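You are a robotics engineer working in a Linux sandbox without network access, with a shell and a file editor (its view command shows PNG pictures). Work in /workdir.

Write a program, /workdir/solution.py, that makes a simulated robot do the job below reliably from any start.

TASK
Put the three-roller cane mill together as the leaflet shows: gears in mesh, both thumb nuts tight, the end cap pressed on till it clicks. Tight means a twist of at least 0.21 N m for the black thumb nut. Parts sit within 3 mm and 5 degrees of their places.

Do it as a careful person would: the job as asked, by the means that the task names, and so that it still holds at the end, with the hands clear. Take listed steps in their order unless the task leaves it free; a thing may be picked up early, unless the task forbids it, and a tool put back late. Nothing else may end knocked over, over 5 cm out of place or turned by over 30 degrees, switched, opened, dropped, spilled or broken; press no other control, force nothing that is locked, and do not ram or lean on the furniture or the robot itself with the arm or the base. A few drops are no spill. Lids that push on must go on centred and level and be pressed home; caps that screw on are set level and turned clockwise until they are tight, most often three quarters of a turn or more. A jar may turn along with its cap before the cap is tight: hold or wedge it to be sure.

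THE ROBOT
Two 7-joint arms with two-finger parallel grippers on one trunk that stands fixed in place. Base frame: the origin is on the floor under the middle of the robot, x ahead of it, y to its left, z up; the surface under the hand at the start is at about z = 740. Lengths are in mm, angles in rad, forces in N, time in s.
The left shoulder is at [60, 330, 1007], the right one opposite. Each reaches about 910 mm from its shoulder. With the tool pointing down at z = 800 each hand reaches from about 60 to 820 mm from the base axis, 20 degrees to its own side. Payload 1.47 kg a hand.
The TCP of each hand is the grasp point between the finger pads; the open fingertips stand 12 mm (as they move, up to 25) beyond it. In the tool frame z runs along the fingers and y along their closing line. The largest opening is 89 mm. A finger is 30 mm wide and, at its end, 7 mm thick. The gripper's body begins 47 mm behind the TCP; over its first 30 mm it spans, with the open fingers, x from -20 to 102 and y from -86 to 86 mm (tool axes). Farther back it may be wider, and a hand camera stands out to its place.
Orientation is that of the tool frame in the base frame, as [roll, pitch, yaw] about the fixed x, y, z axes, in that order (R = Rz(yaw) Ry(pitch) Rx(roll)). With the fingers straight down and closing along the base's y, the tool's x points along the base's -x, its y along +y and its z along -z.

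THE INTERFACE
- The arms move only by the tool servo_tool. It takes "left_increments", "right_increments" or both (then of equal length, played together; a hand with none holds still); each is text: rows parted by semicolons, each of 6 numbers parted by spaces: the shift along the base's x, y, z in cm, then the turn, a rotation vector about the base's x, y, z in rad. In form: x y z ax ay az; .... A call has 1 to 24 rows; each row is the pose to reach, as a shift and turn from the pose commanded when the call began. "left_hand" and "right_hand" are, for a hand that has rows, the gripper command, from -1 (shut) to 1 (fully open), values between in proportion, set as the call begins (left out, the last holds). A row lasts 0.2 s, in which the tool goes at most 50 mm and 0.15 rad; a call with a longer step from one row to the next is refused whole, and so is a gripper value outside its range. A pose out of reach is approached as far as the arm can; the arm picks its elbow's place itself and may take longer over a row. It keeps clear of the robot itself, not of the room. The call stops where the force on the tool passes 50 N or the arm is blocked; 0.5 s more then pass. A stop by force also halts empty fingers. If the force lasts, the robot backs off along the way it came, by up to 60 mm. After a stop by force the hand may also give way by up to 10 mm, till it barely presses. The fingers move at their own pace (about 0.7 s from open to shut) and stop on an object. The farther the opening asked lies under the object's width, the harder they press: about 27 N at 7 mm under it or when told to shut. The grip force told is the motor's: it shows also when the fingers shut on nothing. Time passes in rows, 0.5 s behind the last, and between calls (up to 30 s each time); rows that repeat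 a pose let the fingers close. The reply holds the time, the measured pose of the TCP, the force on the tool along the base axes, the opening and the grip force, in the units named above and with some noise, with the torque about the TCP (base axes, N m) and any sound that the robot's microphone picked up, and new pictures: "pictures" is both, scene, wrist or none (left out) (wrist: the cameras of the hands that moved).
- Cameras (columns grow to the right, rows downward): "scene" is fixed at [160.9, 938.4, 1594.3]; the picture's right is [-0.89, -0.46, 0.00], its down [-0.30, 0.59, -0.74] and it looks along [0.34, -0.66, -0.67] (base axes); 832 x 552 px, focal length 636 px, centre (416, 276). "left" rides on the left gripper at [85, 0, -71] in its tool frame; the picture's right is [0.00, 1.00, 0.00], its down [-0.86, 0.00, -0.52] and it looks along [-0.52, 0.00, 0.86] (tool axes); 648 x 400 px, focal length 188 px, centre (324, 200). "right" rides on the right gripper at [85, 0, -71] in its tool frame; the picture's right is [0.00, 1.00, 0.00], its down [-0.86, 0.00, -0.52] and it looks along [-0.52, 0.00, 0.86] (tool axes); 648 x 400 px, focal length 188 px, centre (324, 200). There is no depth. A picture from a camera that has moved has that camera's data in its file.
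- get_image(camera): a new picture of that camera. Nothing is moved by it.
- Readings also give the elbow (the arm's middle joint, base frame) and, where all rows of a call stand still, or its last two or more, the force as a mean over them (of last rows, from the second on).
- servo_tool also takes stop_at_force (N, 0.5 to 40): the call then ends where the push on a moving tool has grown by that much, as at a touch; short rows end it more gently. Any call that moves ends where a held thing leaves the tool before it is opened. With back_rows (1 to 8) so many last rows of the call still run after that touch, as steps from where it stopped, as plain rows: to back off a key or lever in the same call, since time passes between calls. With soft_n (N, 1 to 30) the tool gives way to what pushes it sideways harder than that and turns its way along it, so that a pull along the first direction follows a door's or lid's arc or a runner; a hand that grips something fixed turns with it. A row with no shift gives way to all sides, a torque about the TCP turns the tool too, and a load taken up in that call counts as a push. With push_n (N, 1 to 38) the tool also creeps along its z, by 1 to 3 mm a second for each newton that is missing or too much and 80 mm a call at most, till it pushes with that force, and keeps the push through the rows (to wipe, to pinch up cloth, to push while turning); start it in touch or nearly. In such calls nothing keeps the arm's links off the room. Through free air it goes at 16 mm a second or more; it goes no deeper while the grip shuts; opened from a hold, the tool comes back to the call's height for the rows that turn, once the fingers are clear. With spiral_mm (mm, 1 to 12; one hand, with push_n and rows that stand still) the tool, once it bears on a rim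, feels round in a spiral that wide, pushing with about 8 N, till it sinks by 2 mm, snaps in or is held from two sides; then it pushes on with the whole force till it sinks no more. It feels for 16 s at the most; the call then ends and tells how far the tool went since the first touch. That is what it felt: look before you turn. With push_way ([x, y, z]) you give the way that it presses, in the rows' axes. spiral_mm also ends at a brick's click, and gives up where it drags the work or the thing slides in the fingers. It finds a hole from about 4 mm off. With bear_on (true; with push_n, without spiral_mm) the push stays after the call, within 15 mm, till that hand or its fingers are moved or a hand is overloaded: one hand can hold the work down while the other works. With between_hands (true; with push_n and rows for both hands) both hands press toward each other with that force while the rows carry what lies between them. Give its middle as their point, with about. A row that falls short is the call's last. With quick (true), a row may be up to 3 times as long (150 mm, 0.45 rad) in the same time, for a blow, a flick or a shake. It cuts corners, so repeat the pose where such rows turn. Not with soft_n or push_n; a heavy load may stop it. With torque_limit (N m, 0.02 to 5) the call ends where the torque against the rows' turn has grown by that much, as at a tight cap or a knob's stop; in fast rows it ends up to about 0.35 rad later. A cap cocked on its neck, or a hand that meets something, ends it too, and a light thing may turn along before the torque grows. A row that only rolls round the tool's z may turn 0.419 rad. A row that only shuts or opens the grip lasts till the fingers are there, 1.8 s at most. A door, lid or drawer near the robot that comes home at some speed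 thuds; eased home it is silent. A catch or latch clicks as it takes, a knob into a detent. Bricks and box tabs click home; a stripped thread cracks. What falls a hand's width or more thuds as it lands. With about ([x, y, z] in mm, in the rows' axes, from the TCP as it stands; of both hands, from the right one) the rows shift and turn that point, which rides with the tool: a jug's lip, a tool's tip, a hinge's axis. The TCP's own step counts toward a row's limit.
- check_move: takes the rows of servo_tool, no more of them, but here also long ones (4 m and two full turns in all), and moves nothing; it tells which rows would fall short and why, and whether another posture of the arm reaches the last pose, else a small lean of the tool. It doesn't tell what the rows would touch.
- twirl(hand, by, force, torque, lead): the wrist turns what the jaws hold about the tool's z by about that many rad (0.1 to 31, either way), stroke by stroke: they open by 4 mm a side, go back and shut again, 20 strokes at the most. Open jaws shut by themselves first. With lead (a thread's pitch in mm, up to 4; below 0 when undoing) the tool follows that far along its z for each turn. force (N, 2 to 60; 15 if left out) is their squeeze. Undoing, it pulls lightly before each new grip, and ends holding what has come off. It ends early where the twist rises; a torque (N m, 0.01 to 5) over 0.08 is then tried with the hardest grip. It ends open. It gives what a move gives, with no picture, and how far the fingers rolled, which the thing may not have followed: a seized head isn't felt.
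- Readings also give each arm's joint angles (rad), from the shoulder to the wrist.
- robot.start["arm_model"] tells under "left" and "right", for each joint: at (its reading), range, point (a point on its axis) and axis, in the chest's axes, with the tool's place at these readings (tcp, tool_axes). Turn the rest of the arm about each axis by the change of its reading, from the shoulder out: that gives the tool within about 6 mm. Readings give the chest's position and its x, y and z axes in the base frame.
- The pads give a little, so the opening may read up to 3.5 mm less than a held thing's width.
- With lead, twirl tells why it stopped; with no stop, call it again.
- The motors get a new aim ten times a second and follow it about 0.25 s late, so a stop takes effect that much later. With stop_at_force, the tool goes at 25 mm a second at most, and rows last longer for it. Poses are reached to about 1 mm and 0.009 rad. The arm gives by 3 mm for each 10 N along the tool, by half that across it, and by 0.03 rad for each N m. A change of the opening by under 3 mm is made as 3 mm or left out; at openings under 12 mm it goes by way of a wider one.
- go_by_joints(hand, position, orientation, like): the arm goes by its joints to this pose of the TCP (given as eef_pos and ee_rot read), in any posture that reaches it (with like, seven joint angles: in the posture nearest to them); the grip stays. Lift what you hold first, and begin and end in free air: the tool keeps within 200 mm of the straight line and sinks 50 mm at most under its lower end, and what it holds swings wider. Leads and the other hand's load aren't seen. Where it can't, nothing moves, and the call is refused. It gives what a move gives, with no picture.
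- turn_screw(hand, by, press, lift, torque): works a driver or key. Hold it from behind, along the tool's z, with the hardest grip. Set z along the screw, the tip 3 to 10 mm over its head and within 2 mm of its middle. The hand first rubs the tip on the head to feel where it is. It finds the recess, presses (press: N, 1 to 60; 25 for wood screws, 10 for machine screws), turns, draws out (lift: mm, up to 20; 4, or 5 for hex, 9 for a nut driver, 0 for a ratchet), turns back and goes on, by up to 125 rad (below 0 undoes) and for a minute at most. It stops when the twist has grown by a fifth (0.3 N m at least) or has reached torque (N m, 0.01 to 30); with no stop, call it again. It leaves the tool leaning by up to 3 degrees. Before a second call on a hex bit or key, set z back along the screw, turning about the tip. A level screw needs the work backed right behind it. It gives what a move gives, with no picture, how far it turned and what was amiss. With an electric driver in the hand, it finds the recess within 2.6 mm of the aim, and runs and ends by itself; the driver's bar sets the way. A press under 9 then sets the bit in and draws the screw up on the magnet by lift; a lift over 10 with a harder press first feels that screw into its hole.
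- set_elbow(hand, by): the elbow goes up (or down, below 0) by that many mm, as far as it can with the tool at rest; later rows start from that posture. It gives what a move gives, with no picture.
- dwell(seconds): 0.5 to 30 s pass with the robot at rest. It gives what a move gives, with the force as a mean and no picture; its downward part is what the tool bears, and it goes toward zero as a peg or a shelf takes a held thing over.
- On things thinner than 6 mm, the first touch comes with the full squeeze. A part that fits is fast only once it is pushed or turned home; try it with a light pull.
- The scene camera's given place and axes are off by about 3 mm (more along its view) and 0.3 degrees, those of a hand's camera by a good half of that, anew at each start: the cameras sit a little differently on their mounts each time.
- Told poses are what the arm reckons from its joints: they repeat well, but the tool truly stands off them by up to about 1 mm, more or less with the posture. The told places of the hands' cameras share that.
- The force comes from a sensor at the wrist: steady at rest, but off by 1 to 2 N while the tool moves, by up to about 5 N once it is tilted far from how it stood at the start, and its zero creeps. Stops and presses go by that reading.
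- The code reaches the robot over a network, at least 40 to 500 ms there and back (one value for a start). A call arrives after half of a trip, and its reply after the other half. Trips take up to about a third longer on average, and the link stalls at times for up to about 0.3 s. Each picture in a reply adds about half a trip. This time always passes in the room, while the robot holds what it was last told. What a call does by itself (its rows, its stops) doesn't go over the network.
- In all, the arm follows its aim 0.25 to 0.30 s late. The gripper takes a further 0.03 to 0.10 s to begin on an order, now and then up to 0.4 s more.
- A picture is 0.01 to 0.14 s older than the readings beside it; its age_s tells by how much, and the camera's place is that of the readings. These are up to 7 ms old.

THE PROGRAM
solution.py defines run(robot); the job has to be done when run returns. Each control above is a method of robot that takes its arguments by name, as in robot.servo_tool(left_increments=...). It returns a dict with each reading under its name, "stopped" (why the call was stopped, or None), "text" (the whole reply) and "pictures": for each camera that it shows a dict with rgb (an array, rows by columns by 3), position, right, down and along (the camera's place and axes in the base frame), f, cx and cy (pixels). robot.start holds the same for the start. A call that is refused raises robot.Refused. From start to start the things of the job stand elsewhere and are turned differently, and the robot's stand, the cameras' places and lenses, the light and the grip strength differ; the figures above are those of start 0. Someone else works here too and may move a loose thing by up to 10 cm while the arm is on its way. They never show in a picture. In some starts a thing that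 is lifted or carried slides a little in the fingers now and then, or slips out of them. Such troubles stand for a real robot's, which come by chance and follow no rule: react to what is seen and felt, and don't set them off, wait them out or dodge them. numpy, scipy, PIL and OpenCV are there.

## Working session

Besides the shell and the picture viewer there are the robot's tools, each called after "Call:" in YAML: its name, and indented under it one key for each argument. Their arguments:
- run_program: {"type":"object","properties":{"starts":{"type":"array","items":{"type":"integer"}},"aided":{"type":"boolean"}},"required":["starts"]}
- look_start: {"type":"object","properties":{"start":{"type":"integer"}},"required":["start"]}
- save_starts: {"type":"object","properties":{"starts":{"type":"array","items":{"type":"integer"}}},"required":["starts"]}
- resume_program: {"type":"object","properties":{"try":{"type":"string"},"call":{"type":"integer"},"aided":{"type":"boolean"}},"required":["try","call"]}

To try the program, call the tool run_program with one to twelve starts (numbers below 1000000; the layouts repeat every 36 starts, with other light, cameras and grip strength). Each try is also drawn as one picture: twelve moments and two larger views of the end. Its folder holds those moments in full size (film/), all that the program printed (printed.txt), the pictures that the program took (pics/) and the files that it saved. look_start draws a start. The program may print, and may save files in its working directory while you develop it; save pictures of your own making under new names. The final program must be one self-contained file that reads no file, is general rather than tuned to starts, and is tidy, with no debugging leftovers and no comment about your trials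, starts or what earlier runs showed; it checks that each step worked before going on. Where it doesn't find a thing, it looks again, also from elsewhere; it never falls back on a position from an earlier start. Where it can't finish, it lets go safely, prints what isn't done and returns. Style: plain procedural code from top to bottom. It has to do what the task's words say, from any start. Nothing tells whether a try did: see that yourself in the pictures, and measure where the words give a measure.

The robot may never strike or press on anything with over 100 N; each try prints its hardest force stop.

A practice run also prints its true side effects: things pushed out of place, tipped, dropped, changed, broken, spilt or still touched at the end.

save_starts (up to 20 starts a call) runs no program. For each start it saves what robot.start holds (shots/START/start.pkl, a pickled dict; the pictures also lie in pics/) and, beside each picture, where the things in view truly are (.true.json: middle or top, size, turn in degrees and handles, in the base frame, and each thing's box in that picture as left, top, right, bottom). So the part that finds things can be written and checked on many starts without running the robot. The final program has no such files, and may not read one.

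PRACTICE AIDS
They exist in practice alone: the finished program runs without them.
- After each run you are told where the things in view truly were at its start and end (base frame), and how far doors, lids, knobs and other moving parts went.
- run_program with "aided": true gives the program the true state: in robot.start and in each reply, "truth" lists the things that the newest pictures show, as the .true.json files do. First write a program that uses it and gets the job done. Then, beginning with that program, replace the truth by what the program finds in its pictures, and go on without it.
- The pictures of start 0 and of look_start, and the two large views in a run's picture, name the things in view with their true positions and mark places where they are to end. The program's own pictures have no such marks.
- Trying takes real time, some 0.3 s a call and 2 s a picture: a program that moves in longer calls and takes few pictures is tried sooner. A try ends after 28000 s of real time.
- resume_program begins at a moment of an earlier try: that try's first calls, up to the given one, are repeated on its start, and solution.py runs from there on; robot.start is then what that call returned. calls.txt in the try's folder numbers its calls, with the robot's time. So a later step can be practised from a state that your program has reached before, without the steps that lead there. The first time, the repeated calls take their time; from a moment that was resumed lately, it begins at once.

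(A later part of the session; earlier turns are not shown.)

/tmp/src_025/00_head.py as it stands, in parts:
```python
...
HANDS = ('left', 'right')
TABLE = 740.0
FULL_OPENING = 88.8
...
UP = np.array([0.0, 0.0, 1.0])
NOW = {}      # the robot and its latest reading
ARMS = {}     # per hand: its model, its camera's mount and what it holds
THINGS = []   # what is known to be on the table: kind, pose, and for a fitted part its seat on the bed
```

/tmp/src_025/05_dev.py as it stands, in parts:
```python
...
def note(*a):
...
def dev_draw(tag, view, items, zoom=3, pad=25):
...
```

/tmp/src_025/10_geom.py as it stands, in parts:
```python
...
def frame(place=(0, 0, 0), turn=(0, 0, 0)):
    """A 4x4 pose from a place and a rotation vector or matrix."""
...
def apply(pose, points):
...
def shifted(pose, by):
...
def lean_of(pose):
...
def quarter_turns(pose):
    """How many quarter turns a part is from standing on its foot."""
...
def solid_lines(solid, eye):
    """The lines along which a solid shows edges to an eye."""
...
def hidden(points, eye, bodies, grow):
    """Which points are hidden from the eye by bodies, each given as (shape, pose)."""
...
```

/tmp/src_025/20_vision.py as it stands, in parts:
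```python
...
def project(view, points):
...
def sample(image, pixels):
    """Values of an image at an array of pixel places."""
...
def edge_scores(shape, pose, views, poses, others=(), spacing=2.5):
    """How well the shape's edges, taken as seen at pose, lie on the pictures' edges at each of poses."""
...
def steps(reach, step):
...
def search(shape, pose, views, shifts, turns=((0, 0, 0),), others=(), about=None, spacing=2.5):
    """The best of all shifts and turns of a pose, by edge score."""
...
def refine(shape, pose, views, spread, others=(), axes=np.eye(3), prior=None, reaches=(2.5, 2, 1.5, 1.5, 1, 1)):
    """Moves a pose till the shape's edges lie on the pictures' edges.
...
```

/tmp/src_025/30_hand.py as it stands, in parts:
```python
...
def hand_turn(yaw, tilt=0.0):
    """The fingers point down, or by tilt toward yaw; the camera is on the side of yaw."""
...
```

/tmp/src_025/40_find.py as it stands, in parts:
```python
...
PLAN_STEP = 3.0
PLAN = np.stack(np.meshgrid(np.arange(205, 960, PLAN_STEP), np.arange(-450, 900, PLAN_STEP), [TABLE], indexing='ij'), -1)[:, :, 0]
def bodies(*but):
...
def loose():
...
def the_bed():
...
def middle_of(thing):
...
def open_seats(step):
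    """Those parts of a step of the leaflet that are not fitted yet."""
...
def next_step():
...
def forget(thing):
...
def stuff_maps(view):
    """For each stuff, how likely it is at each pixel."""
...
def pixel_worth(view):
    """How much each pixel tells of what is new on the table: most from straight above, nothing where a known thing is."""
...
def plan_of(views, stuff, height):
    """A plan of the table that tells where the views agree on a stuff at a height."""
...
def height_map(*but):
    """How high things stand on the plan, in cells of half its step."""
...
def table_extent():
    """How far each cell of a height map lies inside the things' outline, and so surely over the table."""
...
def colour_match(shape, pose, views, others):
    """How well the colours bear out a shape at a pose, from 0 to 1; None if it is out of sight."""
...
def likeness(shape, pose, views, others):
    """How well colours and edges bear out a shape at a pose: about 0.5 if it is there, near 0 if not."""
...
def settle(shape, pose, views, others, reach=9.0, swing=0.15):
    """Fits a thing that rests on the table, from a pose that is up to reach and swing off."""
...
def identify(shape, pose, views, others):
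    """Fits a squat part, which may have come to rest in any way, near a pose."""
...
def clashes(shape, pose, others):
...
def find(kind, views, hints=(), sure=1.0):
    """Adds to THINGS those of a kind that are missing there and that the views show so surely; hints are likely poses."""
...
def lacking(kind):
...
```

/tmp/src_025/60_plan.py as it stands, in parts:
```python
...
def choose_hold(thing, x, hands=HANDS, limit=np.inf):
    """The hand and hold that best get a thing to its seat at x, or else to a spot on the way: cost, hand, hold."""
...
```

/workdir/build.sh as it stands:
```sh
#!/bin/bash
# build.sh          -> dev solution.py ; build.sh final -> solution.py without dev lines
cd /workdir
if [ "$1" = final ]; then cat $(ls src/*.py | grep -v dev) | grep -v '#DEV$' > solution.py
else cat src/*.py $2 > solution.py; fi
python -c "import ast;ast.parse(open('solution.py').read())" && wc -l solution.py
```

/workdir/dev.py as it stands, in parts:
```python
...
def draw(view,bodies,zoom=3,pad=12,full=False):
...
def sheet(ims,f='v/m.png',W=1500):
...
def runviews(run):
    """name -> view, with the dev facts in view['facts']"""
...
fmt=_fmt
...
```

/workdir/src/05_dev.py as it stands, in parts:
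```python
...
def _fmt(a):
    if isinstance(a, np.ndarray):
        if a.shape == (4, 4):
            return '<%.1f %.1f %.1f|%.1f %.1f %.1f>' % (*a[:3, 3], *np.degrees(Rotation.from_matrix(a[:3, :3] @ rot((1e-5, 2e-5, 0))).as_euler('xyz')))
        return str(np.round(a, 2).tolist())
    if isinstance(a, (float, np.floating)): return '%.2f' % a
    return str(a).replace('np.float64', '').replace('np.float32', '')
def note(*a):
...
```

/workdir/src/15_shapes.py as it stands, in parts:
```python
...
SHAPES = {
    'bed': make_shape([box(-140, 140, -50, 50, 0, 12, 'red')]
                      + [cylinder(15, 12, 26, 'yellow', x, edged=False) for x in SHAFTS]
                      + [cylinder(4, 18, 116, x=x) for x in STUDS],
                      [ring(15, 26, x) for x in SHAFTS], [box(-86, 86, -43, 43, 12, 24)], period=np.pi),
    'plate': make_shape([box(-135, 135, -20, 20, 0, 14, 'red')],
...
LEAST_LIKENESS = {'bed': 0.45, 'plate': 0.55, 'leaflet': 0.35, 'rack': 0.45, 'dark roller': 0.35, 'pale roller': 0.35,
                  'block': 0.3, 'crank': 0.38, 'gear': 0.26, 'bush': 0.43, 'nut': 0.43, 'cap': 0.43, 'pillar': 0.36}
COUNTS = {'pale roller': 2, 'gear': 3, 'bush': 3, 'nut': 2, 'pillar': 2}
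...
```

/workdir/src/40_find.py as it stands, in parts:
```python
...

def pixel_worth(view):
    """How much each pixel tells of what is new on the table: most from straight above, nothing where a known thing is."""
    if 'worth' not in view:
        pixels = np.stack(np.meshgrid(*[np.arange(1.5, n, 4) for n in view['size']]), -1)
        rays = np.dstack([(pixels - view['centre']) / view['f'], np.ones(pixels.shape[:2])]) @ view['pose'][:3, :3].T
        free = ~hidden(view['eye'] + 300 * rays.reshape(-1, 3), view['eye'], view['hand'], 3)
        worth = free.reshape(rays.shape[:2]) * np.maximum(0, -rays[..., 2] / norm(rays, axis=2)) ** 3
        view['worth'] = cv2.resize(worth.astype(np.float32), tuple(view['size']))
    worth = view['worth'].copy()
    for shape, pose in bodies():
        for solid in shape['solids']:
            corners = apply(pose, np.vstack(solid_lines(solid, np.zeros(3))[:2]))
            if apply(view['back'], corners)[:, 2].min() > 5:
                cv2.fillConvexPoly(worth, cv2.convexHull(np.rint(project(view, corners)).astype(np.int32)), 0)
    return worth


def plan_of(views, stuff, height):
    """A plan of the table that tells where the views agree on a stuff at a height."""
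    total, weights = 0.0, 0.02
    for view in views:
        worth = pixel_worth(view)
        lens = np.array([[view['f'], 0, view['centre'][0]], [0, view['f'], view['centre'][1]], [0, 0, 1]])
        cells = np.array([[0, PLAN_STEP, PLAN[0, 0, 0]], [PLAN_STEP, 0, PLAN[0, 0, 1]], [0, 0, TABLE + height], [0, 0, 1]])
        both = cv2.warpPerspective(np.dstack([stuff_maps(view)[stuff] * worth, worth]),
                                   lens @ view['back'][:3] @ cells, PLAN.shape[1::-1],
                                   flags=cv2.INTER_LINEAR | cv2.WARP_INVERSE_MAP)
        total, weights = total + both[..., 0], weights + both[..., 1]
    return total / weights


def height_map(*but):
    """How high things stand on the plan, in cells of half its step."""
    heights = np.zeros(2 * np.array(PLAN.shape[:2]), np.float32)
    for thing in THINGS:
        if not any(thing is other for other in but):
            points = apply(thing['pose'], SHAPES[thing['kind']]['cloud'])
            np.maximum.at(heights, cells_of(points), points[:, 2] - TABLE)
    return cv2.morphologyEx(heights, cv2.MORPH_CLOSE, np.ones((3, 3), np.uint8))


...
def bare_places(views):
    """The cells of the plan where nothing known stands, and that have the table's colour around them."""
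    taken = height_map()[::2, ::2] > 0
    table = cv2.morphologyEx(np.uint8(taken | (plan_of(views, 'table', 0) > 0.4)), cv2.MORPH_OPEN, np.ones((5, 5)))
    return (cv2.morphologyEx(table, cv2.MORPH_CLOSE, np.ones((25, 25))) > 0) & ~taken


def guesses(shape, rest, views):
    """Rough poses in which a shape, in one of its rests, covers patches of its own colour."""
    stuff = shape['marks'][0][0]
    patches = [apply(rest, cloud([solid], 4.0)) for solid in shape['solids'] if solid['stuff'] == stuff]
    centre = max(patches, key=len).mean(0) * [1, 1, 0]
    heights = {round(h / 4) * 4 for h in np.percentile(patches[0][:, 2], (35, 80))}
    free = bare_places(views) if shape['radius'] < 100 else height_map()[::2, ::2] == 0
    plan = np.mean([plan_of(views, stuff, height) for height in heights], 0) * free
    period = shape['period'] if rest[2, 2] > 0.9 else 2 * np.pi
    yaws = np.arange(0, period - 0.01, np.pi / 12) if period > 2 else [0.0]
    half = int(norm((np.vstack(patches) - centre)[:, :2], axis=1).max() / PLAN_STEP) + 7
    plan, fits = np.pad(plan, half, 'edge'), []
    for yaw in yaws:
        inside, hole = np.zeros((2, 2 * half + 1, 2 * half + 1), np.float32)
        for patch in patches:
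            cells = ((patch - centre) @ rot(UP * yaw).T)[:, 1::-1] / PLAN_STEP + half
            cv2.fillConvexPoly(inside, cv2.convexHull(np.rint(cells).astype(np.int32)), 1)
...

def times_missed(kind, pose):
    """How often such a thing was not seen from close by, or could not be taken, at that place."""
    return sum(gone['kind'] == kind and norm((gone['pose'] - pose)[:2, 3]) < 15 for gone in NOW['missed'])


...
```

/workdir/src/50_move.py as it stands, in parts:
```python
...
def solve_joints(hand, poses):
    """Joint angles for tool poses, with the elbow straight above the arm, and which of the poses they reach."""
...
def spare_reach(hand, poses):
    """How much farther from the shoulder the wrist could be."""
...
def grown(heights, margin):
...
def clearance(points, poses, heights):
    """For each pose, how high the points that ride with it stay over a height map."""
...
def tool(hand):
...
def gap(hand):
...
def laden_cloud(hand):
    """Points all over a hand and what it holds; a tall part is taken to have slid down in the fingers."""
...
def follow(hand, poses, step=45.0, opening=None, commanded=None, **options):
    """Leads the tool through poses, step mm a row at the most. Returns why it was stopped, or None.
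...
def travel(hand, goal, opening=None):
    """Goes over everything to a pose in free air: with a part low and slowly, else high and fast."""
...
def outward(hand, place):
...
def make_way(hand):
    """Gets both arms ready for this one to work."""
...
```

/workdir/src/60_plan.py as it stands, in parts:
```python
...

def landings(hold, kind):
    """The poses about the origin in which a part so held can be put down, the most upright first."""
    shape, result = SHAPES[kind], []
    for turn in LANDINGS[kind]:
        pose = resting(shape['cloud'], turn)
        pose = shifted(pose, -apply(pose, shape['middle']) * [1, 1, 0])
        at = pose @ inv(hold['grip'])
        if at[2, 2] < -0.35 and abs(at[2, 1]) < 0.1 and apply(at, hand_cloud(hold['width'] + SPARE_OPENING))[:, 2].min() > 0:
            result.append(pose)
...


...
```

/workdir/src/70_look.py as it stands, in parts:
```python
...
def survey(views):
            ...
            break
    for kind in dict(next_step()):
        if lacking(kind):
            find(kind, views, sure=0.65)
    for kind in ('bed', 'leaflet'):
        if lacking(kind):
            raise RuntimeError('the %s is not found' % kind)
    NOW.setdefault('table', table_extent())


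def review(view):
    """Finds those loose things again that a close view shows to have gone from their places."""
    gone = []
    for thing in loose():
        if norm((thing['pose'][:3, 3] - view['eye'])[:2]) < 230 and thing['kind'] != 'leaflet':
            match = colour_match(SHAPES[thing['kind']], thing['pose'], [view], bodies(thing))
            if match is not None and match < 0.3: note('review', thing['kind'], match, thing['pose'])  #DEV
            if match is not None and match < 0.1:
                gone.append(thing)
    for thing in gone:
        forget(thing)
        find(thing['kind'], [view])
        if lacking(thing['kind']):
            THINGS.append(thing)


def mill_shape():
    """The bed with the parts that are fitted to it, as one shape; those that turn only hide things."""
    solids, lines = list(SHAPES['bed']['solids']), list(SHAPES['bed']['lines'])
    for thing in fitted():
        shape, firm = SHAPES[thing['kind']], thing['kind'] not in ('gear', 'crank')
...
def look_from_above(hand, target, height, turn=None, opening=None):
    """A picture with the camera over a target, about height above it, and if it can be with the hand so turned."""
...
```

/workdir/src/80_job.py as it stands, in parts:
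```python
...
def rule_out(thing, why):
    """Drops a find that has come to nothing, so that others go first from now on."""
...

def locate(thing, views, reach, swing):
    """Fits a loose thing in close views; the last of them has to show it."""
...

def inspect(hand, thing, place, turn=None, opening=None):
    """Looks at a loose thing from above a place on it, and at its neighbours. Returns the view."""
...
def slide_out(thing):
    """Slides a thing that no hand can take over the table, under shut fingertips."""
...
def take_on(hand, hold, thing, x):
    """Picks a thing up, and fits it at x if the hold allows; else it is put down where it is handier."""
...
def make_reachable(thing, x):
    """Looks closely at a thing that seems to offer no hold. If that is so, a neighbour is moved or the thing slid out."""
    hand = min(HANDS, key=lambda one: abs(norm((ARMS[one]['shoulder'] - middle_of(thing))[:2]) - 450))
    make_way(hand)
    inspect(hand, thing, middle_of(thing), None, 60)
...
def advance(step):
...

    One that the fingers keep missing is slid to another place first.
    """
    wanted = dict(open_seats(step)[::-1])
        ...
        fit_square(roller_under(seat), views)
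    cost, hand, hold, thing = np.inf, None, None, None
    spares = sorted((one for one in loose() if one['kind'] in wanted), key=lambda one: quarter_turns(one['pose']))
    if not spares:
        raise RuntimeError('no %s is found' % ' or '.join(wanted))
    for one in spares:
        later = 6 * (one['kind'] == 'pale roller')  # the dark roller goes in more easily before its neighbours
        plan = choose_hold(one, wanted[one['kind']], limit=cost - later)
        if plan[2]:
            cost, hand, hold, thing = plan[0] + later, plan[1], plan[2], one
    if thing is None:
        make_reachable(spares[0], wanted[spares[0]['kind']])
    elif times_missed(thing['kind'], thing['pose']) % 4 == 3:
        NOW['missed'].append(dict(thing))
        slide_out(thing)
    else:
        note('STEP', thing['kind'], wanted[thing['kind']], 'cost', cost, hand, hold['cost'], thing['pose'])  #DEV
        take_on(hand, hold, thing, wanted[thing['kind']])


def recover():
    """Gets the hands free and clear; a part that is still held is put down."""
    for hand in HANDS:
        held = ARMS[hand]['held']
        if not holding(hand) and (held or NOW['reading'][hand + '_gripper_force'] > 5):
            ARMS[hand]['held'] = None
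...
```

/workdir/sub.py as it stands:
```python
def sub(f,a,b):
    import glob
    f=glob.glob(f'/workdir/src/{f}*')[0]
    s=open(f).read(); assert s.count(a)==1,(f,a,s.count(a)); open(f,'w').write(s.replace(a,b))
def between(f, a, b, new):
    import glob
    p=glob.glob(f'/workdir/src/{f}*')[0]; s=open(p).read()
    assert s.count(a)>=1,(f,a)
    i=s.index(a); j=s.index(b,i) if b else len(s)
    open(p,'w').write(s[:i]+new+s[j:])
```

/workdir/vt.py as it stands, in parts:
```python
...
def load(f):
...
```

```bash
cd /workdir && ./lg 026_start67 'STEP plate|held.*plate|TROUBLE|find plate' 200 | head -20; ./lg 026_start65 'STEP plate|TROUBLE|view . plate|SLIDE|BLOCK' 200 | head; for s in 59 60 61 63 66 67 68 69 71 53 65 38; do ./lg 026_start$s 'SEATED' 200 | awk -v s=$s '{n++; if ($NF<0.3) print s,$0} END{print s, n}'; done; grep -h BEARS runs/026*/log.txt | awk '{print $NF}' | tr -d ']' | sort -n | head -5
```

```text
  42.0 #13 find plate [((0.84),[464.0,249.0,739.0],0),((0.51),[465.0,346.0,739.0],0),((0.5),[464.0,153.0,739.0],0),((0.05),[957.0,169.0,740.0],0)]
 343.7 #154 STEP plate 0 cost 0.07 left 0.00 <464.1 249.4 738.6|0.0 0.0 90.1>
 355.0 #161 held fresh plate change [0.68,0.08,0.03] [-0.0,-0.0,0.0] share 0.44 edges 0.37
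 366.3 #166 held  plate change [-0.12,0.24,-7.74] [-0.01,0.47,-0.0] share 0.06 edges 0.03
 366.3 #166 TROUBLE the plate has shifted in the fingers
 376.7 #170 held  plate change [0.92,-0.11,-5.51] [0.01,2.47,0.0] share 0.32 edges 0.38
 393.0 #177 find plate [((0.84),[551.0,569.0,740.0],0),((0.45),[526.0,476.0,740.0],0),((0.45),[526.0,476.0,740.0],0),((0.23),[501.0,381.0,740.0],0)]
 422.0 #187 STEP plate 0 cost 0.46 left 0.00 <550.9 569.3 741.5|0.0 0.0 75.2>
 437.4 #194 held fresh plate change [0.35,-0.19,0.16] [-0.03,-0.02,0.0] share 0.84 edges 0.72
 456.3 #200 TROUBLE the plate slipped out of the fingers
 489.9 #213 find plate [((0.85),[470.0,163.0,740.0],0),((0.53),[468.0,259.0,740.0],0)]
 489.9 #213 STEP plate 0 cost 0.25 left 0.00 <470.4 162.5 740.0|0.0 0.0 91.6>
 506.1 #220 held fresh plate change [1.4,-0.0,0.02] [0.06,-0.24,-0.0] share 0.83 edges 0.71
 520.8 #226 held  plate change [-0.19,-0.05,-2.69] [0.09,0.19,-0.0] share 0.86 edges 0.72
 530.0 #228 held  plate change [-0.02,-0.08,-2.79] [0.07,0.15,0.0] share 0.83 edges 0.73
 628.4 #267 TROUBLE the bush slipped out of the fingers
1551.1 #563 TROUBLE the cap slipped out of the fingers
 262.8 #122 STEP plate 0 cost 10.63 left 1.50 <539.8 288.1 741.5|0.0 0.0 89.8>
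 266.1 #124 view 1 plate <539.4 287.6 739.6|0.0 0.0 89.8> [-0.42,-0.46,-1.85] like 0.84 1.00
 266.1 #124 TROUBLE the left hand finds no hold on the plate
 307.0 #138 view 1 plate <539.5 287.4 739.4|0.0 0.0 89.7> [1.37,-0.23,0.05] like 0.83 1.00
 307.0 #138 BLOCKED plate None
 307.0 #138 SLIDE plate <539.5 287.4 739.4|0.0 0.0 89.7> [-21.21,-21.21,0.0] left
 317.2 #140 view 1 plate <539.9 288.3 740.1|0.0 0.0 89.7> [0.36,0.91,0.64] like 0.75 1.00
 325.2 #143 STEP plate 0 cost 0.19 left 0.00 <518.6 267.1 740.1|0.0 0.0 89.7>
 328.4 #145 view 1 plate <520.4 267.1 739.2|0.0 0.0 88.9> [1.79,0.01,-0.85] like 0.84 1.00
 331.1 #147 view 2 plate <520.6 267.3 739.3|0.0 0.0 -91.1> [0.19,0.14,0.09] like 0.85 1.00
59 32
60 32
61 32
63 32
66 4
67 32
68 32
69 32
71 32
53 32
65 32
38 32
-1.21
-1.19
-1.19
-1.1
-1.09
```

```bash
cd /workdir && ./lr 026_start67 155 171 220; ./lr 026_start67 192 200 220;  cat > t.py <<'E'
from dev import *
V=runviews('026_start67'); ims=[]
for k in sorted(V):
    if 160<k<171:
        v=V[k]; h=v['facts']['held']; print(k,[u for u in v['facts']['truth'] if 'plate' in u['name']], h and fmt(v['tool']@h['grip']))
        ims.append(draw(v,[(SHAPES['plate'],v['tool']@h['grip'])] if h else [],1.1,full=True))
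sheet(ims)
E
./py t.py
```

```text
 347.3 #155 L 9 <465.3 333.7 820.5|-179.9 0.1 -89.6> err [0.03,-0.08,0.19] F [-0.1,0.0,0.4] op 54.50 0.10  
 347.3 #156 view 1 plate <473.3 242.9 739.3|0.0 0.0 89.8> [9.2,-6.54,0.7] like 0.75 1.00
 350.7 #157 L 7 <473.0 243.1 788.8|-179.9 0.1 -90.0> err [-0.26,0.2,0.43] F [0.0,-0.2,0.2] op 54.50 0.10  
 350.7 #158 view 2 plate <473.4 243.1 739.7|0.0 0.0 -90.1> [0.15,0.17,0.37] like 0.52 0.67
 353.8 #159 L 8 <473.9 243.6 763.9|179.8 -0.3 -90.5> err [0.49,0.53,-0.84] F [0.1,0.1,0.2] op 54.50 0.10  
 355.0 #160 L 2 <473.5 243.0 765.1|-179.9 -0.0 -90.1> err [0.09,-0.07,0.36] F [0.3,0.3,0.3] op 40.00 20.90  
 355.0 #161 held fresh plate change [0.68,0.08,0.03] [-0.0,-0.0,0.0] share 0.44 edges 0.37
 356.7 #162 L 3 <472.7 242.9 777.1|-179.9 -0.1 -90.0> err [-0.8,-0.1,0.0] F [-0.1,0.1,-2.8] op 40.00 20.50  
 356.7 #162 travel left heights [41,70,102,138,173]
 361.5 #163 L 17 <522.6 335.4 924.3|-179.9 0.4 -90.0> err [0.64,0.52,0.61] F [0.3,0.0,-2.3] op 40.00 20.80  
 361.5 #164 travel left heights [184,197,197,166]
 366.3 #165 L 17 <661.9 334.1 923.4|180.0 -0.0 -90.2> err [-0.06,-0.53,-0.5] F [-0.3,-0.3,-2.6] op 40.00 20.80  
 366.3 #166 held  plate change [-0.12,0.24,-7.74] [-0.01,0.47,-0.0] share 0.06 edges 0.03
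 366.3 #166 TROUBLE the plate has shifted in the fingers
 368.9 #167 L 7 <662.0 334.5 954.2|-179.9 -0.0 -90.2> err [0.1,0.4,0.8] F [0.1,0.0,-2.5] op 40.00 20.50  
 368.9 #167 SPOT plate <526.0 477.0 740.0|0.0 0.0 -105.0> <526.0 476.1 773.1|-179.9 0.5 -105.0>
 368.9 #167 travel left heights [214,143,164,182,182,128,73]
 376.7 #169 L 29 <525.6 477.3 789.0|179.8 -0.1 -104.9> err [-0.4,0.3,-1.02] F [0.7,-0.2,-1.1] op 40.00 24.40  
 376.7 #170 held  plate change [0.92,-0.11,-5.51] [0.01,2.47,0.0] share 0.32 edges 0.38
 378.6 #171 L 3 <525.6 474.1 777.0|-179.7 2.0 -105.1> err [0.35,-0.49,0.2] F [-0.3,-0.3,-1.5] op 40.00 24.70  
 436.2 #192 L 8 <550.9 568.8 766.2|-179.9 -0.2 75.3> err [0.35,0.23,0.76] F [0.1,-0.1,0.4] op 53.60 0.00  
 437.4 #193 L 2 <550.6 569.0 766.1|179.7 -0.0 75.2> err [0.05,0.43,0.66] F [-1.9,0.9,3.4] op 40.00 23.20  
 437.4 #194 held fresh plate change [0.35,-0.19,0.16] [-0.03,-0.02,0.0] share 0.84 edges 0.72
 439.2 #195 L 3 <551.0 568.6 777.3|179.8 0.2 75.2> err [0.4,-0.4,-0.8] F [0.3,0.1,-3.4] op 40.00 22.70  
 439.2 #195 travel left heights [41,109,157,112,60,60,60,60,53,112,185]
 452.0 #198 L 49 <659.1 167.0 924.5|179.5 0.1 89.8> err [0.05,0.11,-0.19] F [0.2,-0.1,-3.3] op 40.00 23.00  
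 452.0 #199 travel left heights [184,197,197,174]
 456.3 #200 L 16 <526.8 165.6 919.0|179.9 -0.1 90.2> err [7.75,-0.99,-4.83] F [-0.1,-0.1,0.3] op 30.80 0.00 STOP14 the held thing left the tool; the commanded pose is now the measured one heard: thud
 456.3 #200 TROUBLE the plate slipped out of the fingers
161 [{'name': 'red bridge plate', 'centre': [473.0, 338.0, 747.0], 'size': [270.0, 40.0, 14.0], 'yaw': -90.0, 'tilt': 0, 'foot_top_z': [740.0, 754.0]}] <473.5 243.1 739.7|0.0 0.0 -90.1>
164 [{'name': 'red bridge plate', 'centre': [522.0, 406.0, 839.0], 'size': [270.0, 40.0, 14.0], 'yaw': -90.0, 'tilt': 44, 'foot_top_z': [740.0, 938.0]}] <522.6 336.3 899.0|0.0 0.4 -90.0>
166 [{'name': 'red bridge plate', 'centre': [661.0, 405.0, 838.0], 'size': [270.0, 40.0, 14.0], 'yaw': -90.0, 'tilt': 43, 'foot_top_z': [740.0, 936.0]}] <661.8 334.9 898.0|-0.1 0.0 -90.2>
170 [{'name': 'red bridge plate', 'centre': [550.0, 570.0, 759.0], 'size': [270.0, 40.0, 14.0], 'yaw': -105.0, 'tilt': 5, 'foot_top_z': [740.0, 778.0]}] <525.3 477.9 755.9|-0.3 -0.6 -104.9>
```

View /workdir/v/m.png

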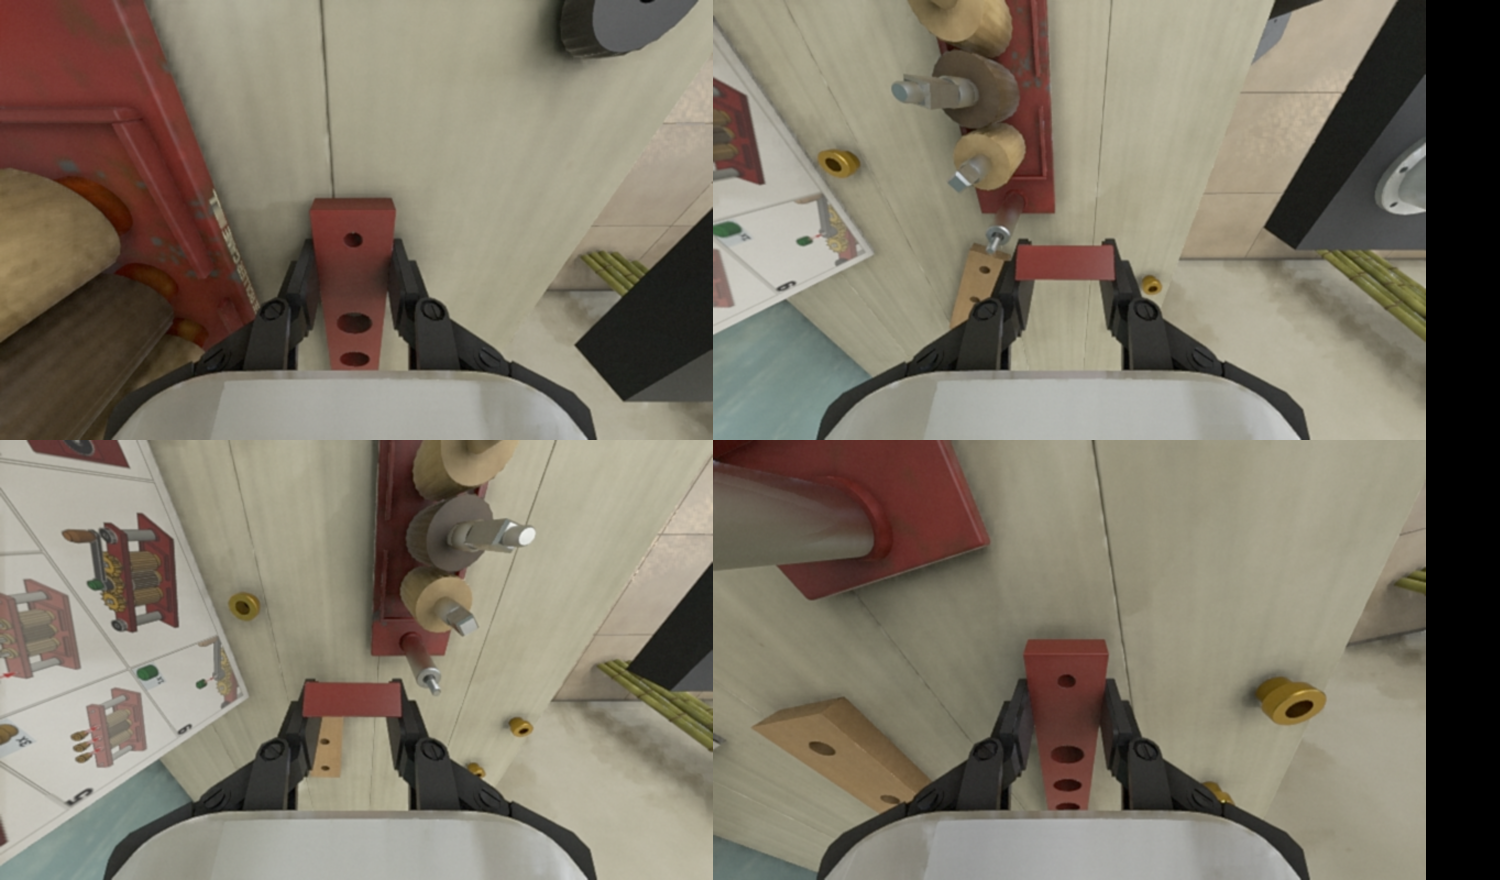

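```bash
cd /workdir && grep -h -B1 "is not where it was" runs/0{1,2}[0-9]_*/log.txt | grep view | cut -c1-150 | tail -30; cat > t.py <<'E'
from dev import *
# when were things moved? compare the truth of consecutive views
for run in [r[5:] for r in sorted(glob.glob('runs/02[256]_*'))]:
    F=[]
    with open(f'runs/{run}/views.pkl','rb') as f:
        while True:
            try: F.append(pickle.load(f))
            except EOFError: break
    L=open(f'runs/{run}/log.txt').read().split('\n')
    for l in L:
        if ' view ' in l:
            import re
            m=re.search(r'view (\d) (.*) <.*> \[(.*)\] like (\S+)',l); d=np.array(m[3].split(','),float)
            if norm(d[:2])>6 and float(m[4])>.2 and m[2] not in ('bush','nut','cap'): print(run,l[:130])
E
./py t.py
```

```text
 238.5 #121 view 2 bush <524.0 484.2 741.4|-0.0 0.0 -60.0> [-0.04, 0.03, 0.45] like 0.00 0.00
 440.8 #177 view 2 bush <518.4 654.5 739.6|-0.0 -0.0 -45.0> [-0.04, -0.01, -0.07] like 0.00 0.01
1025.0 #371 view 2 cap <692.0 -162.8 740.7|0.0 -0.0 -45.0> [-0.03, -0.0, 0.27] like 0.00 0.01
 277.9 #122 view 2 bush <511.0 633.3 740.5|-0.0 0.0 -45.0> [-0.02, -0.04, 0.07] like 0.00 0.00
1144.9 #406 view 2 crank <521.3 -11.2 754.9|90.0 1.5 117.6> [-0.17, -0.16, -0.39] like 0.00 None
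1215.9 #432 view 2 crank <521.2 -11.1 755.0|90.0 1.4 117.6> [-0.2, 0.25, 0.4] like 0.00 None
1327.5 #481 view 1 crank <446.7 124.0 741.0|-0.4 5.7 78.2> [8.16, -4.03, 0.91] like 0.05 0.02
 283.8 #118 view 1 pale roller <597.3 520.3 760.0|0.1 87.0 -2.3> [9.81, 3.08, -0.87] like 0.02 0.01
 759.8 #265 view 2 nut <605.7 67.5 754.9|-180.0 -0.0 180.0> [0.07, 0.02, 15.16] like 0.00 0.00
 210.2 #92 view 1 pillar <838.2 23.7 755.0|179.5 87.1 93.9> [8.25, 1.77, 0.25] like 0.00 None
 410.4 #159 view 2 bush <669.4 652.5 740.1|0.0 0.0 -0.0> [-0.01, 0.01, -0.02] like 0.01 0.00
 725.3 #261 view 1 bush <449.4 226.1 755.3|-0.1 87.0 -179.9> [15.67, 9.95, 0.34] like 0.05 0.01
 877.3 #283 view 2 gear <560.5 -2.8 739.7|0.0 0.0 -134.7> [0.0, -0.02, -0.1] like 0.00 0.00
 204.4 #90 view 1 pillar <241.9 -318.9 752.0|4.1 89.9 -110.1> [-8.79, 10.27, -0.0] like 0.08 0.40
 295.6 #126 view 2 plate <476.2 209.3 739.7|0.0 0.0 -88.1> [0.01, 0.0, -0.04] like 0.01 0.00
 594.4 #243 view 2 nut <694.2 134.0 755.0|-180.0 -0.0 180.0> [0.05, -0.02, 15.16] like 0.02 0.02
 214.6 #100 view 1 pillar <923.7 10.5 752.7|-1.4 89.6 1.7> [-8.98, 0.83, 0.0] like 0.00 None
1025.4 #355 view 2 gear <448.4 49.8 739.7|0.0 0.0 -44.8> [0.02, -0.01, -0.05] like 0.00 0.00
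026_start67  347.3 #156 view 1 plate <473.3 242.9 739.3|0.0 0.0 89.8> [9.2, -6.54, 0.7] like 0.75 1.00
```

```bash
cd /workdir && cat > t.py <<'E'
from dev import *
import dev,re
from multiprocessing import Pool
dev.dev_draw=lambda *a,**k:None
def one(run):
    V=runviews(run); out=[]
    for l in open(f'runs/{run}/log.txt'):
        m=re.search(r'#(\d+) view (\d) (.*) <(.*)\|(.*)> \[(.*)\] like (\S+)',l)
        if not m or float(m[7])<.25 or int(m[1]) not in V: continue
        kind=m[3]; sh=SHAPES[kind]
        pose=frame(np.array(m[4].split(),float),Rotation.from_euler('xyz',np.array(m[5].split(),float),degrees=True).as_matrix())
        along=pose[:3,0] if sh['period'] else pose[:3,2]
        if sh['radius']<40 or abs(along[2])>.5 or kind=='gear': continue
        v=V[int(m[1])]; THINGS[:]=v['facts']['things']
        me=min((t for t in THINGS if t['kind']==kind),key=lambda t:norm((t['pose']-pose)[:3,3])); others=bodies(me)
        t0=time.time(); R=[]
        for d in steps(100,14):
            f=settle(sh,shifted(pose,d*along*[1,1,0]),[v],others,7,.05); R.append(((f-pose)[:3,3]@along,likeness(sh,f,[v],others)))
        al=max((r for r in R if abs(r[0])>5),key=lambda r:r[1])
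        out.append((kind,m[2],run,m[1],round(likeness(sh,pose,[v],others),2),round(al[1],2),round(al[0]),round(time.time()-t0,1)))
    return out
runs=[r[5:] for r in sorted(glob.glob('runs/02[256]_*'))]
A=sum(Pool(2).map(one,runs),[])
for kind in ('plate','crank','pale roller','dark roller','pillar'):
  for n in '12':
    B=sorted([a for a in A if a[0]==kind and a[1]==n],key=lambda a:a[4]-a[5])
    if B: print(kind,n,len(B),'true',np.percentile([b[4] for b in B],[0,10,50,100]),'alias',np.percentile([b[5] for b in B],[0,50,90,100]),'\n   ',[b[2:] for b in B[:3]])
E
./py t.py | sed 's/np.float64//g'
```

```text
plate 1 49 true [0.75 0.82 0.85 0.87] alias [0.64 0.77 0.8  0.86] 
    [('026_start67', '156', (0.75), (0.86), 96, 1.6), ('022_start29', '192', (0.86), (0.81), -48, 0.8), ('022_start29', '258', (0.86), (0.81), -48, 0.8)]
plate 2 43 true [0.52 0.81 0.85 0.87] alias [0.72 0.75 0.79 0.86] 
    [('026_start67', '158', (0.52), (0.86), -96, 2.8), ('022_start1', '115', (0.77), (0.73), 48, 3.3), ('025_start58', '142', (0.85), (0.8), 48, 2.8)]
crank 1 38 true [0.47 0.61 0.67 0.75] alias [0.36 0.5  0.56 0.58] 
    [('022_start20', '430', (0.63), (0.53), 7, 1.0), ('025_start58', '398', (0.47), (0.36), -8, 0.9), ('025_start65', '481', (0.59), (0.46), -8, 0.7)]
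crank 2 38 true [0.44 0.51 0.64 0.76] alias [0.34 0.49 0.56 0.66] 
    [('025_start51', '346', (0.73), (0.66), 6, 1.4), ('022_start34', '349', (0.65), (0.58), 5, 1.2), ('026_start65', '519', (0.7), (0.62), 5, 1.6)]
pale roller 1 5 true [0.38 0.38 0.5  0.56] alias [0.23 0.28 0.37 0.37] 
    [('022_start14', '52', (0.38), (0.28), -10, 0.9), ('026_start67', '57', (0.38), (0.23), 8, 0.9), ('026_start67', '75', (0.55), (0.37), -7, 0.8)]
pale roller 2 5 true [0.32 0.34 0.37 0.58] alias [0.28 0.32 0.4  0.44] 
    [('026_start68', '102', (0.32), (0.31), -6, 1.6), ('022_start14', '54', (0.37), (0.32), -6, 0.8), ('026_start67', '59', (0.37), (0.28), -8, 0.8)]
dark roller 1 4 true [0.57 0.57 0.57 0.66] alias [0.46 0.48 0.49 0.49] 
    [('022_start20', '72', (0.57), (0.49), 7, 0.9), ('022_start20', '90', (0.57), (0.49), 8, 0.9), ('022_start20', '53', (0.57), (0.47), 7, 1.0)]
dark roller 2 3 true [0.43 0.45 0.53 0.67] alias [0.36 0.39 0.48 0.5 ] 
    [('022_start20', '92', (0.43), (0.36), 7, 1.9), ('022_start20', '74', (0.53), (0.39), -7, 1.1), ('026_start38', '56', (0.67), (0.5), 9, 0.9)]
```

```bash
cd /workdir && cat > t.py <<'E'
from sub import *
between('40', 'def pixel_worth', 'def plan_of', '''def pixel_worth(view, stuff=None):
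    """How much each pixel tells of what is new: most from straight above, and nothing where a known thing is.

    Given a stuff, only those known things are left out that might be taken for it.
    """
    if 'worth' not in view:
        pixels = np.stack(np.meshgrid(*[np.arange(1.5, n, 4) for n in view['size']]), -1)
        rays = np.dstack([(pixels - view['centre']) / view['f'], np.ones(pixels.shape[:2])]) @ view['pose'][:3, :3].T
        free = ~hidden(view['eye'] + 300 * rays.reshape(-1, 3), view['eye'], view['hand'], 3)
        worth = free.reshape(rays.shape[:2]) * np.maximum(0, -rays[..., 2] / norm(rays, axis=2)) ** 3
        view['worth'] = cv2.resize(worth.astype(np.float32), tuple(view['size']))
    worth = view['worth'].copy()
    for shape, pose in bodies():
        for solid in shape['solids']:
            corners = apply(pose, np.vstack(solid_lines(solid, np.zeros(3))[:2]))
            if apply(view['back'], corners)[:, 2].min() > 5 and (stuff is None or solid['stuff'] in (stuff, 'steel', None)):
                cv2.fillConvexPoly(worth, cv2.convexHull(np.rint(project(view, corners)).astype(np.int32)), 0)
    return worth


''')
between('40', 'def plan_of', 'def height_map', '''def plan_of(views, stuff, heights, perched=False):
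    """Plans of the table that tell where the views agree on a stuff at each of the heights."""
    totals = np.zeros((len(heights), *PLAN.shape[:2], 2), np.float32)
    for view in views:
        worth = pixel_worth(view, stuff if perched else None)
        both = np.dstack([stuff_maps(view)[stuff] * worth, worth])
        lens = np.array([[view['f'], 0, view['centre'][0]], [0, view['f'], view['centre'][1]], [0, 0, 1]])
        for total, height in zip(totals, heights):
            cells = np.array([[0, PLAN_STEP, PLAN[0, 0, 0]], [PLAN_STEP, 0, PLAN[0, 0, 1]], [0, 0, TABLE + height], [0, 0, 1]])
            total += cv2.warpPerspective(both, lens @ view['back'][:3] @ cells, PLAN.shape[1::-1],
                                         flags=cv2.INTER_LINEAR | cv2.WARP_INVERSE_MAP)
    return totals[..., 0] / (totals[..., 1] + 0.02)


''')
sub('40', "plan_of(views, 'table', 0) > 0.4", "plan_of(views, 'table', [0])[0] > 0.4")
sub('40', "    plan = np.mean([plan_of(views, stuff, height) for height in heights], 0) * free\n", "    plan = plan_of(views, stuff, heights).mean(0) * free\n")
sub('40', '''def times_missed(kind, pose):''', '''def perches(kind, views):
    """Places on or against known things where the views agree on the colour of a part, the likeliest first."""
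    shape, levels = SHAPES[kind], np.arange(8, 160, 6)
    size = int(np.median(shape['solids'][0]['half']) * 1.6 / PLAN_STEP) | 1
    beside = grown(height_map(), 20)[::2, ::2]
    fits = np.array([(cv2.blur(plan, (size, size)) - 0.5 * cv2.blur(plan, (3 * size, 3 * size))) * (beside > 0) * (level < beside + 40)
                     for level, plan in zip(levels, plan_of(views, shape['marks'][0][0], levels, True))])
    fit, places = fits.max(0), []
    while len(places) < 3 and fit.max() > 0.05:
        peak = np.unravel_index(fit.argmax(), fit.shape)
        places.append(PLAN[peak] + UP * levels[fits[:, peak[0], peak[1]].argmax()])
        note('perch', kind, places[-1], fit.max())  #DEV
        fit[norm(PLAN - PLAN[peak], axis=2) < 50] = 0
    return places


def jiggled(poses, shape, reach, count, dice):
    """For each pose so many others, in which the shape's points are about reach away."""
    moves = np.tile(np.eye(4), (count, 1, 1))
    moves[1:, :3, :3] = Rotation.from_rotvec(dice.normal(size=(count - 1, 3)) * reach / norm(shape['cloud'].std(0)) / 1.5).as_matrix()
    moves[1:, :3, 3] = shape['middle'] - moves[1:, :3, :3] @ shape['middle'] + dice.normal(size=(count - 1, 3)) * reach / 1.5
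    return poses[..., None, :, :] @ moves


def fit_anyhow(shape, place, views, others):
    """Fits a part near a place however it is turned: from many starts by its colours, and the best of them by its edges."""
    dice, marks = np.random.default_rng(0), [(stuff, points[::len(points) // 25 + 1]) for stuff, points in shape['marks']]
    poses = np.array([frame(place, turn) @ frame(-marks[0][1].mean(0)) for turn in Rotation.random(150, dice).as_matrix()])
    maps = [(view, stuff_maps(view)[stuff] * (pixel_worth(view, stuff) > 0), points) for view in views for stuff, points in marks]
    for reach in (14, 10, 7, 5, 3):
        tries = jiggled(poses, shape, reach, 30, dice)
        scores = sum(sample(chances, project(view, points @ tries[..., :3, :3].swapaxes(2, 3) + tries[..., None, :3, 3])).mean(2)
                     for view, chances, points in maps)
        poses = tries[np.arange(len(tries)), scores.argmax(1)]
    fits = list(poses[np.argsort(-scores.max(1))[:40]])
    for reach in (3.5, 2.5, 1.5):
        tries = [jiggled(fit, shape, reach, 300, dice) for fit in fits]
        fits = [some[edge_scores(shape, some[0], views, some, others).argmax()] for some in tries]
        fits = sorted(fits, key=lambda fit: -likeness(shape, fit, views, others))[:len(fits) // 2]
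    fits = [refine(shape, fit, views, [2, 2, 2, 0.1, 0.1, 0.1], others)[0] for fit in fits]
    return max(fits, key=lambda fit: likeness(shape, fit, views, others))


def times_missed(kind, pose):''')
sub('70', '''    for kind in dict(next_step()):
        if lacking(kind):
            find(kind, views, sure=0.65)
    for kind in ('bed', 'leaflet'):
        if lacking(kind):
            raise RuntimeError('the %s is not found' % kind)
    NOW.setdefault('table', table_extent())
''', '''    for kind in ('bed', 'leaflet'):
        if lacking(kind):
            raise RuntimeError('the %s is not found' % kind)
    NOW.setdefault('table', table_extent())
    for kind in dict(next_step()):
        if lacking(kind):
            seek_perched(kind, views)
        if lacking(kind):
            find(kind, views, sure=0.65)


def seek_perched(kind, views):
    """Looks from close by for a part that has fallen onto other things, wherever the views show its colour there."""
    shape, others = SHAPES[kind], bodies()
    for place in perches(kind, views):
        hand = handiest(place)
        make_way(hand)
        turn = hand_turn(outward(hand, place))
        close = [look_from_above(hand, place + aside * turn[:, 1], 130, turn, FULL_OPENING) for aside in (-75, 0, 75)]
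        pose = fit_anyhow(shape, place, close, others)
        note('PERCHED', kind, place, pose, 'like', likeness(shape, pose, close, others), clashes(shape, pose, others))  #DEV
        [dev_draw('perched', view, [(shape, pose)]) for view in close]  #DEV
        if likeness(shape, pose, close, others) > LEAST_LIKENESS[kind] and not clashes(shape, pose, others):
            THINGS.append(dict(kind=kind, pose=pose, perched=True))
            return
''')
sub('60', '''def landings(hold, kind):''', '''def handiest(place):
    """The hand that looks at a place most easily."""
    return min(HANDS, key=lambda hand: abs(norm((ARMS[hand]['shoulder'] - place)[:2]) - 450))


def landings(hold, kind):''')
sub('80', "    hand = min(HANDS, key=lambda one: abs(norm((ARMS[one]['shoulder'] - middle_of(thing))[:2]) - 450))\n", "    hand = handiest(middle_of(thing))\n")
between('80', 'def locate', 'def inspect', '''def moved_lengthwise(thing, view):
    """Whether a long thing that lies fits a view better at another place along its own length."""
    shape, pose, others = SHAPES[thing['kind']], thing['pose'], bodies(thing)
    along = pose[:3, 0] if shape['period'] else pose[:3, 2]
    if shape['radius'] < 40 or abs(along[2]) > 0.5:
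        return False
    fits = [settle(shape, shifted(pose, by * along), [view], others, 7, 0.05) for by in steps(100, 14)]
    rival = max(likeness(shape, fit, [view], others) for fit in fits if norm((fit - pose)[:3, 3]) > 9)
    return rival > likeness(shape, pose, [view], others) + 0.03


def locate(thing, views, reach, swing):
    """Fits a loose thing in close views; the last of them has to show it."""
    shape, others = SHAPES[thing['kind']], bodies(thing)
    pose = settle(shape, thing['pose'], views, others, reach, swing)
    if shape['squat'] and 'perched' not in thing:
        pose = identify(shape, pose, views, others)
    note('view', len(views), thing['kind'], pose, (pose - thing['pose'])[:3, 3], 'like', likeness(shape, pose, views[-1:], others), colour_match(shape, pose, views[-1:], others))  #DEV
    dev_draw('pick', views[-1], [(shape, pose)])  #DEV
    thing['pose'] = pose
    if likeness(shape, pose, views[-1:], others) < 0.6 * LEAST_LIKENESS[thing['kind']] or moved_lengthwise(thing, views[-1]):
        rule_out(thing, 'is not where it was')


''')
between('80', "    cost, hand, hold, thing = np.inf, None, None, None", 'def recover', '''    spares = sorted((one for one in loose() if one['kind'] in wanted), key=lambda one: quarter_turns(one['pose']))
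    if not spares:
        raise RuntimeError('no %s is found' % ' or '.join(wanted))
    perched = [one for one in spares if 'perched' in one]
    if perched:
        spares, wanted = perched, dict.fromkeys(wanted)
    cost, hand, hold, thing = np.inf, None, None, None
    for one in spares:
        later = 6 * (one['kind'] == 'pale roller')  # the dark roller goes in more easily before its neighbours
        plan = choose_hold(one, wanted[one['kind']], limit=cost - later)
        if plan[2]:
            cost, hand, hold, thing = plan[0] + later, plan[1], plan[2], one
    if thing is None:
        make_reachable(spares[0], wanted[spares[0]['kind']])
    elif times_missed(thing['kind'], thing['pose']) % 4 == 3:
        NOW['missed'].append(dict(thing))
        slide_out(thing)
    else:
        note('STEP', thing['kind'], wanted[thing['kind']], 'cost', cost, hand, hold['cost'], thing['pose'])  #DEV
        take_on(hand, hold, thing, wanted[thing['kind']])


''')
sub('80', "    One that the fingers keep missing is slid to another place first.\n", "    One that has fallen onto other things is first put on the table; one that the fingers keep missing is first slid aside.\n")
E
./py t.py; cat > t.py <<'E'
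from dev import *
import dev
V=runviews('026_start66'); views=[V[k] for k in sorted(V) if 66<k<104]; print(len(views))
THINGS[:]=V[88]['facts']['things']
t0=time.time(); P=perches('pale roller',views); print(time.time()-t0,'\n'.join(dev._LOG))
close=[V[k] for k in (72,86,90)]; sh=SHAPES['pale roller']
t0=time.time(); p=fit_anyhow(sh,P[0],close,bodies()); print(time.time()-t0,fmt(p),apply(p,sh['middle']),likeness(sh,p,close,bodies()),clashes(sh,p,bodies()))
sheet([draw(v,[(sh,p)],5,20) for v in close])
E
./py t.py
```

```text
15
2.4836347103118896    0.0 #0 perch pale roller [340.0, 186.0, 790.0] 0.75
   0.0 #0 perch pale roller [415.0, 162.0, 892.0] 0.30
   0.0 #0 perch pale roller [295.0, 210.0, 748.0] 0.23
3.4218194484710693 <389.9 162.7 773.5|-18.4 86.6 135.5> [336.49 188.84 776.81] 0.5073448271165601 False
```

```bash
cd /workdir && cat > t.py <<'E'
from sub import *
between('80', 'def moved_lengthwise', 'def inspect', '''def moved_lengthwise(shape, pose, view, others):
    """Whether a long thing that lies fits a view better at another place along its own length."""
    along = pose[:3, 0] if shape['period'] else pose[:3, 2]
    if shape['radius'] < 40 or abs(along[2]) > 0.5:
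        return False
    fits = [settle(shape, shifted(pose, by * along), [view], others, 7, 0.05) for by in steps(100, 14)]
    rival = max(likeness(shape, fit, [view], others) for fit in fits if norm((fit - pose)[:3, 3]) > 9)
    return rival > likeness(shape, pose, [view], others) + 0.03


def locate(thing, views, reach, swing):
    """Fits a loose thing in close views; the last of them has to show it."""
    shape, others = SHAPES[thing['kind']], bodies(thing)
    pose = settle(shape, thing['pose'], views, others, reach, swing)
    if shape['squat'] and 'perched' not in thing:
        pose = identify(shape, pose, views, others)
    note('view', len(views), thing['kind'], pose, (pose - thing['pose'])[:3, 3], 'like', likeness(shape, pose, views[-1:], others), colour_match(shape, pose, views[-1:], others))  #DEV
    dev_draw('pick', views[-1], [(shape, pose)])  #DEV
    if (likeness(shape, pose, views[-1:], others) < 0.6 * LEAST_LIKENESS[thing['kind']]
            or moved_lengthwise(shape, pose, views[-1], others)):
        rule_out(thing, 'is not where it was')
    thing['pose'] = pose


''')
E
./py t.py; cat > drops.py <<'E'

# ---- practice only: lets parts fall onto other things, to try the recovery
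_fit_part, _assemble, _survey = fit_part, assemble, survey
_dice, _dropped = [None], set()
PATIENCE = 5
_KIND = {'pale short roller':'pale roller','dark long roller':'dark roller','brass bush':'bush','yellow gear':'gear','aluminium pillar':'pillar','red bridge plate':'plate','mill crank':'crank','black thumb nut':'nut','green end cap':'cap'}
def fit_part(hand, kind, x):
    if _dice[0] is None: _dice[0] = np.random.default_rng(int(the_bed()['pose'][0, 3] * 100))
    d = _dice[0]; held = ARMS[hand]['held']
    if (kind, x) not in _dropped and d.random() < (0.2 if 'roller' in kind or kind in ('plate', 'pillar') else 0.6):
        _dropped.add((kind, x))
        bases = [t for t in THINGS if t['kind'] in ('rack', 'plate') and 'seat' not in t]
        base = bases[d.integers(len(bases))] if bases and d.random() < 0.25 else the_bed()
        half = SHAPES[base['kind']]['solids'][0]['half']
        for _ in range(30):
            target = apply(base['pose'], d.uniform(-1, 1, 3) * half * [1, 1, 0])
            part = tool(hand) @ held['grip']
            goal = frame(tool(hand)[:3, 3] + target - apply(part, SHAPES[kind]['middle']), tool(hand)[:3, :3])
            goal = shifted(goal, UP * (16 - clearance(laden_cloud(hand), [goal], grown(height_map(), 14))[0]))
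            if solve_joints(hand, [goal])[1][0] and spare_reach(hand, goal) > 10:
                travel(hand, goal); ARMS[hand]['held'] = None
                follow(hand, [tool(hand)] * 3, opening=gap(hand) + 20)
                note('DROP', kind, base['kind'], apply(inv(base['pose']), target), goal)
                NOW['dropped'] = kind
                raise RuntimeError('let fall: ' + kind)
    _dropped.add((kind, x))
    _fit_part(hand, kind, x)
def survey(views):
    try: _survey(views)
    finally:
        if 'dropped' in NOW:
            seen_ = {(u['name'], *u['centre']): u for T in NOW.get('truths', [])[-13:] for u in T or [] if _KIND.get(u['name']) == NOW['dropped']}
            bed = the_bed()['pose']
            note('TRUTH', NOW['dropped'], [(apply(inv(bed), u['centre']).round().tolist(), u['tilt']) for u in seen_.values()], 'believed', [(apply(inv(bed), middle_of(t)).round().tolist(), round(np.degrees(lean_of(t['pose']))), 'perched' in t) for t in loose() if t['kind'] == NOW['dropped']])
_look = look
def look(hand):
    v = _look(hand); NOW.setdefault('truths', []).append(NOW.get('truth')); NOW['truths'] = NOW['truths'][-4:]; return v
def assemble(views):
    for _ in range(4):
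        _assemble(views); views = []
        if not next_step() or NOW['faults']: return
        kind, x = open_seats(next_step())[0]
        note('GIVEUP', kind, x); print('GIVEUP', kind, x)
        if 'roller' in kind or kind == 'plate': return
        next_step().remove((kind, x)); COUNTS[kind] = COUNTS.get(kind, 1) - 1
        for t in loose():
            if 'perched' in t: forget(t)
E
./build.sh dev drops.py; ./py smoke.py | cut -c1-100
```

```text
2077 solution.py
Trying again: the dark roller is not where it was
Trying again: the mill does not look as it should
Trying again: the mill does not look as it should
Trying again: the mill does not look as it should
Trying again: the mill does not look as it should
GIVEUP dark roller 0
Not done: a dark roller is not fitted; a pale roller is not fitted; a pale roller is not fitted; a p
```

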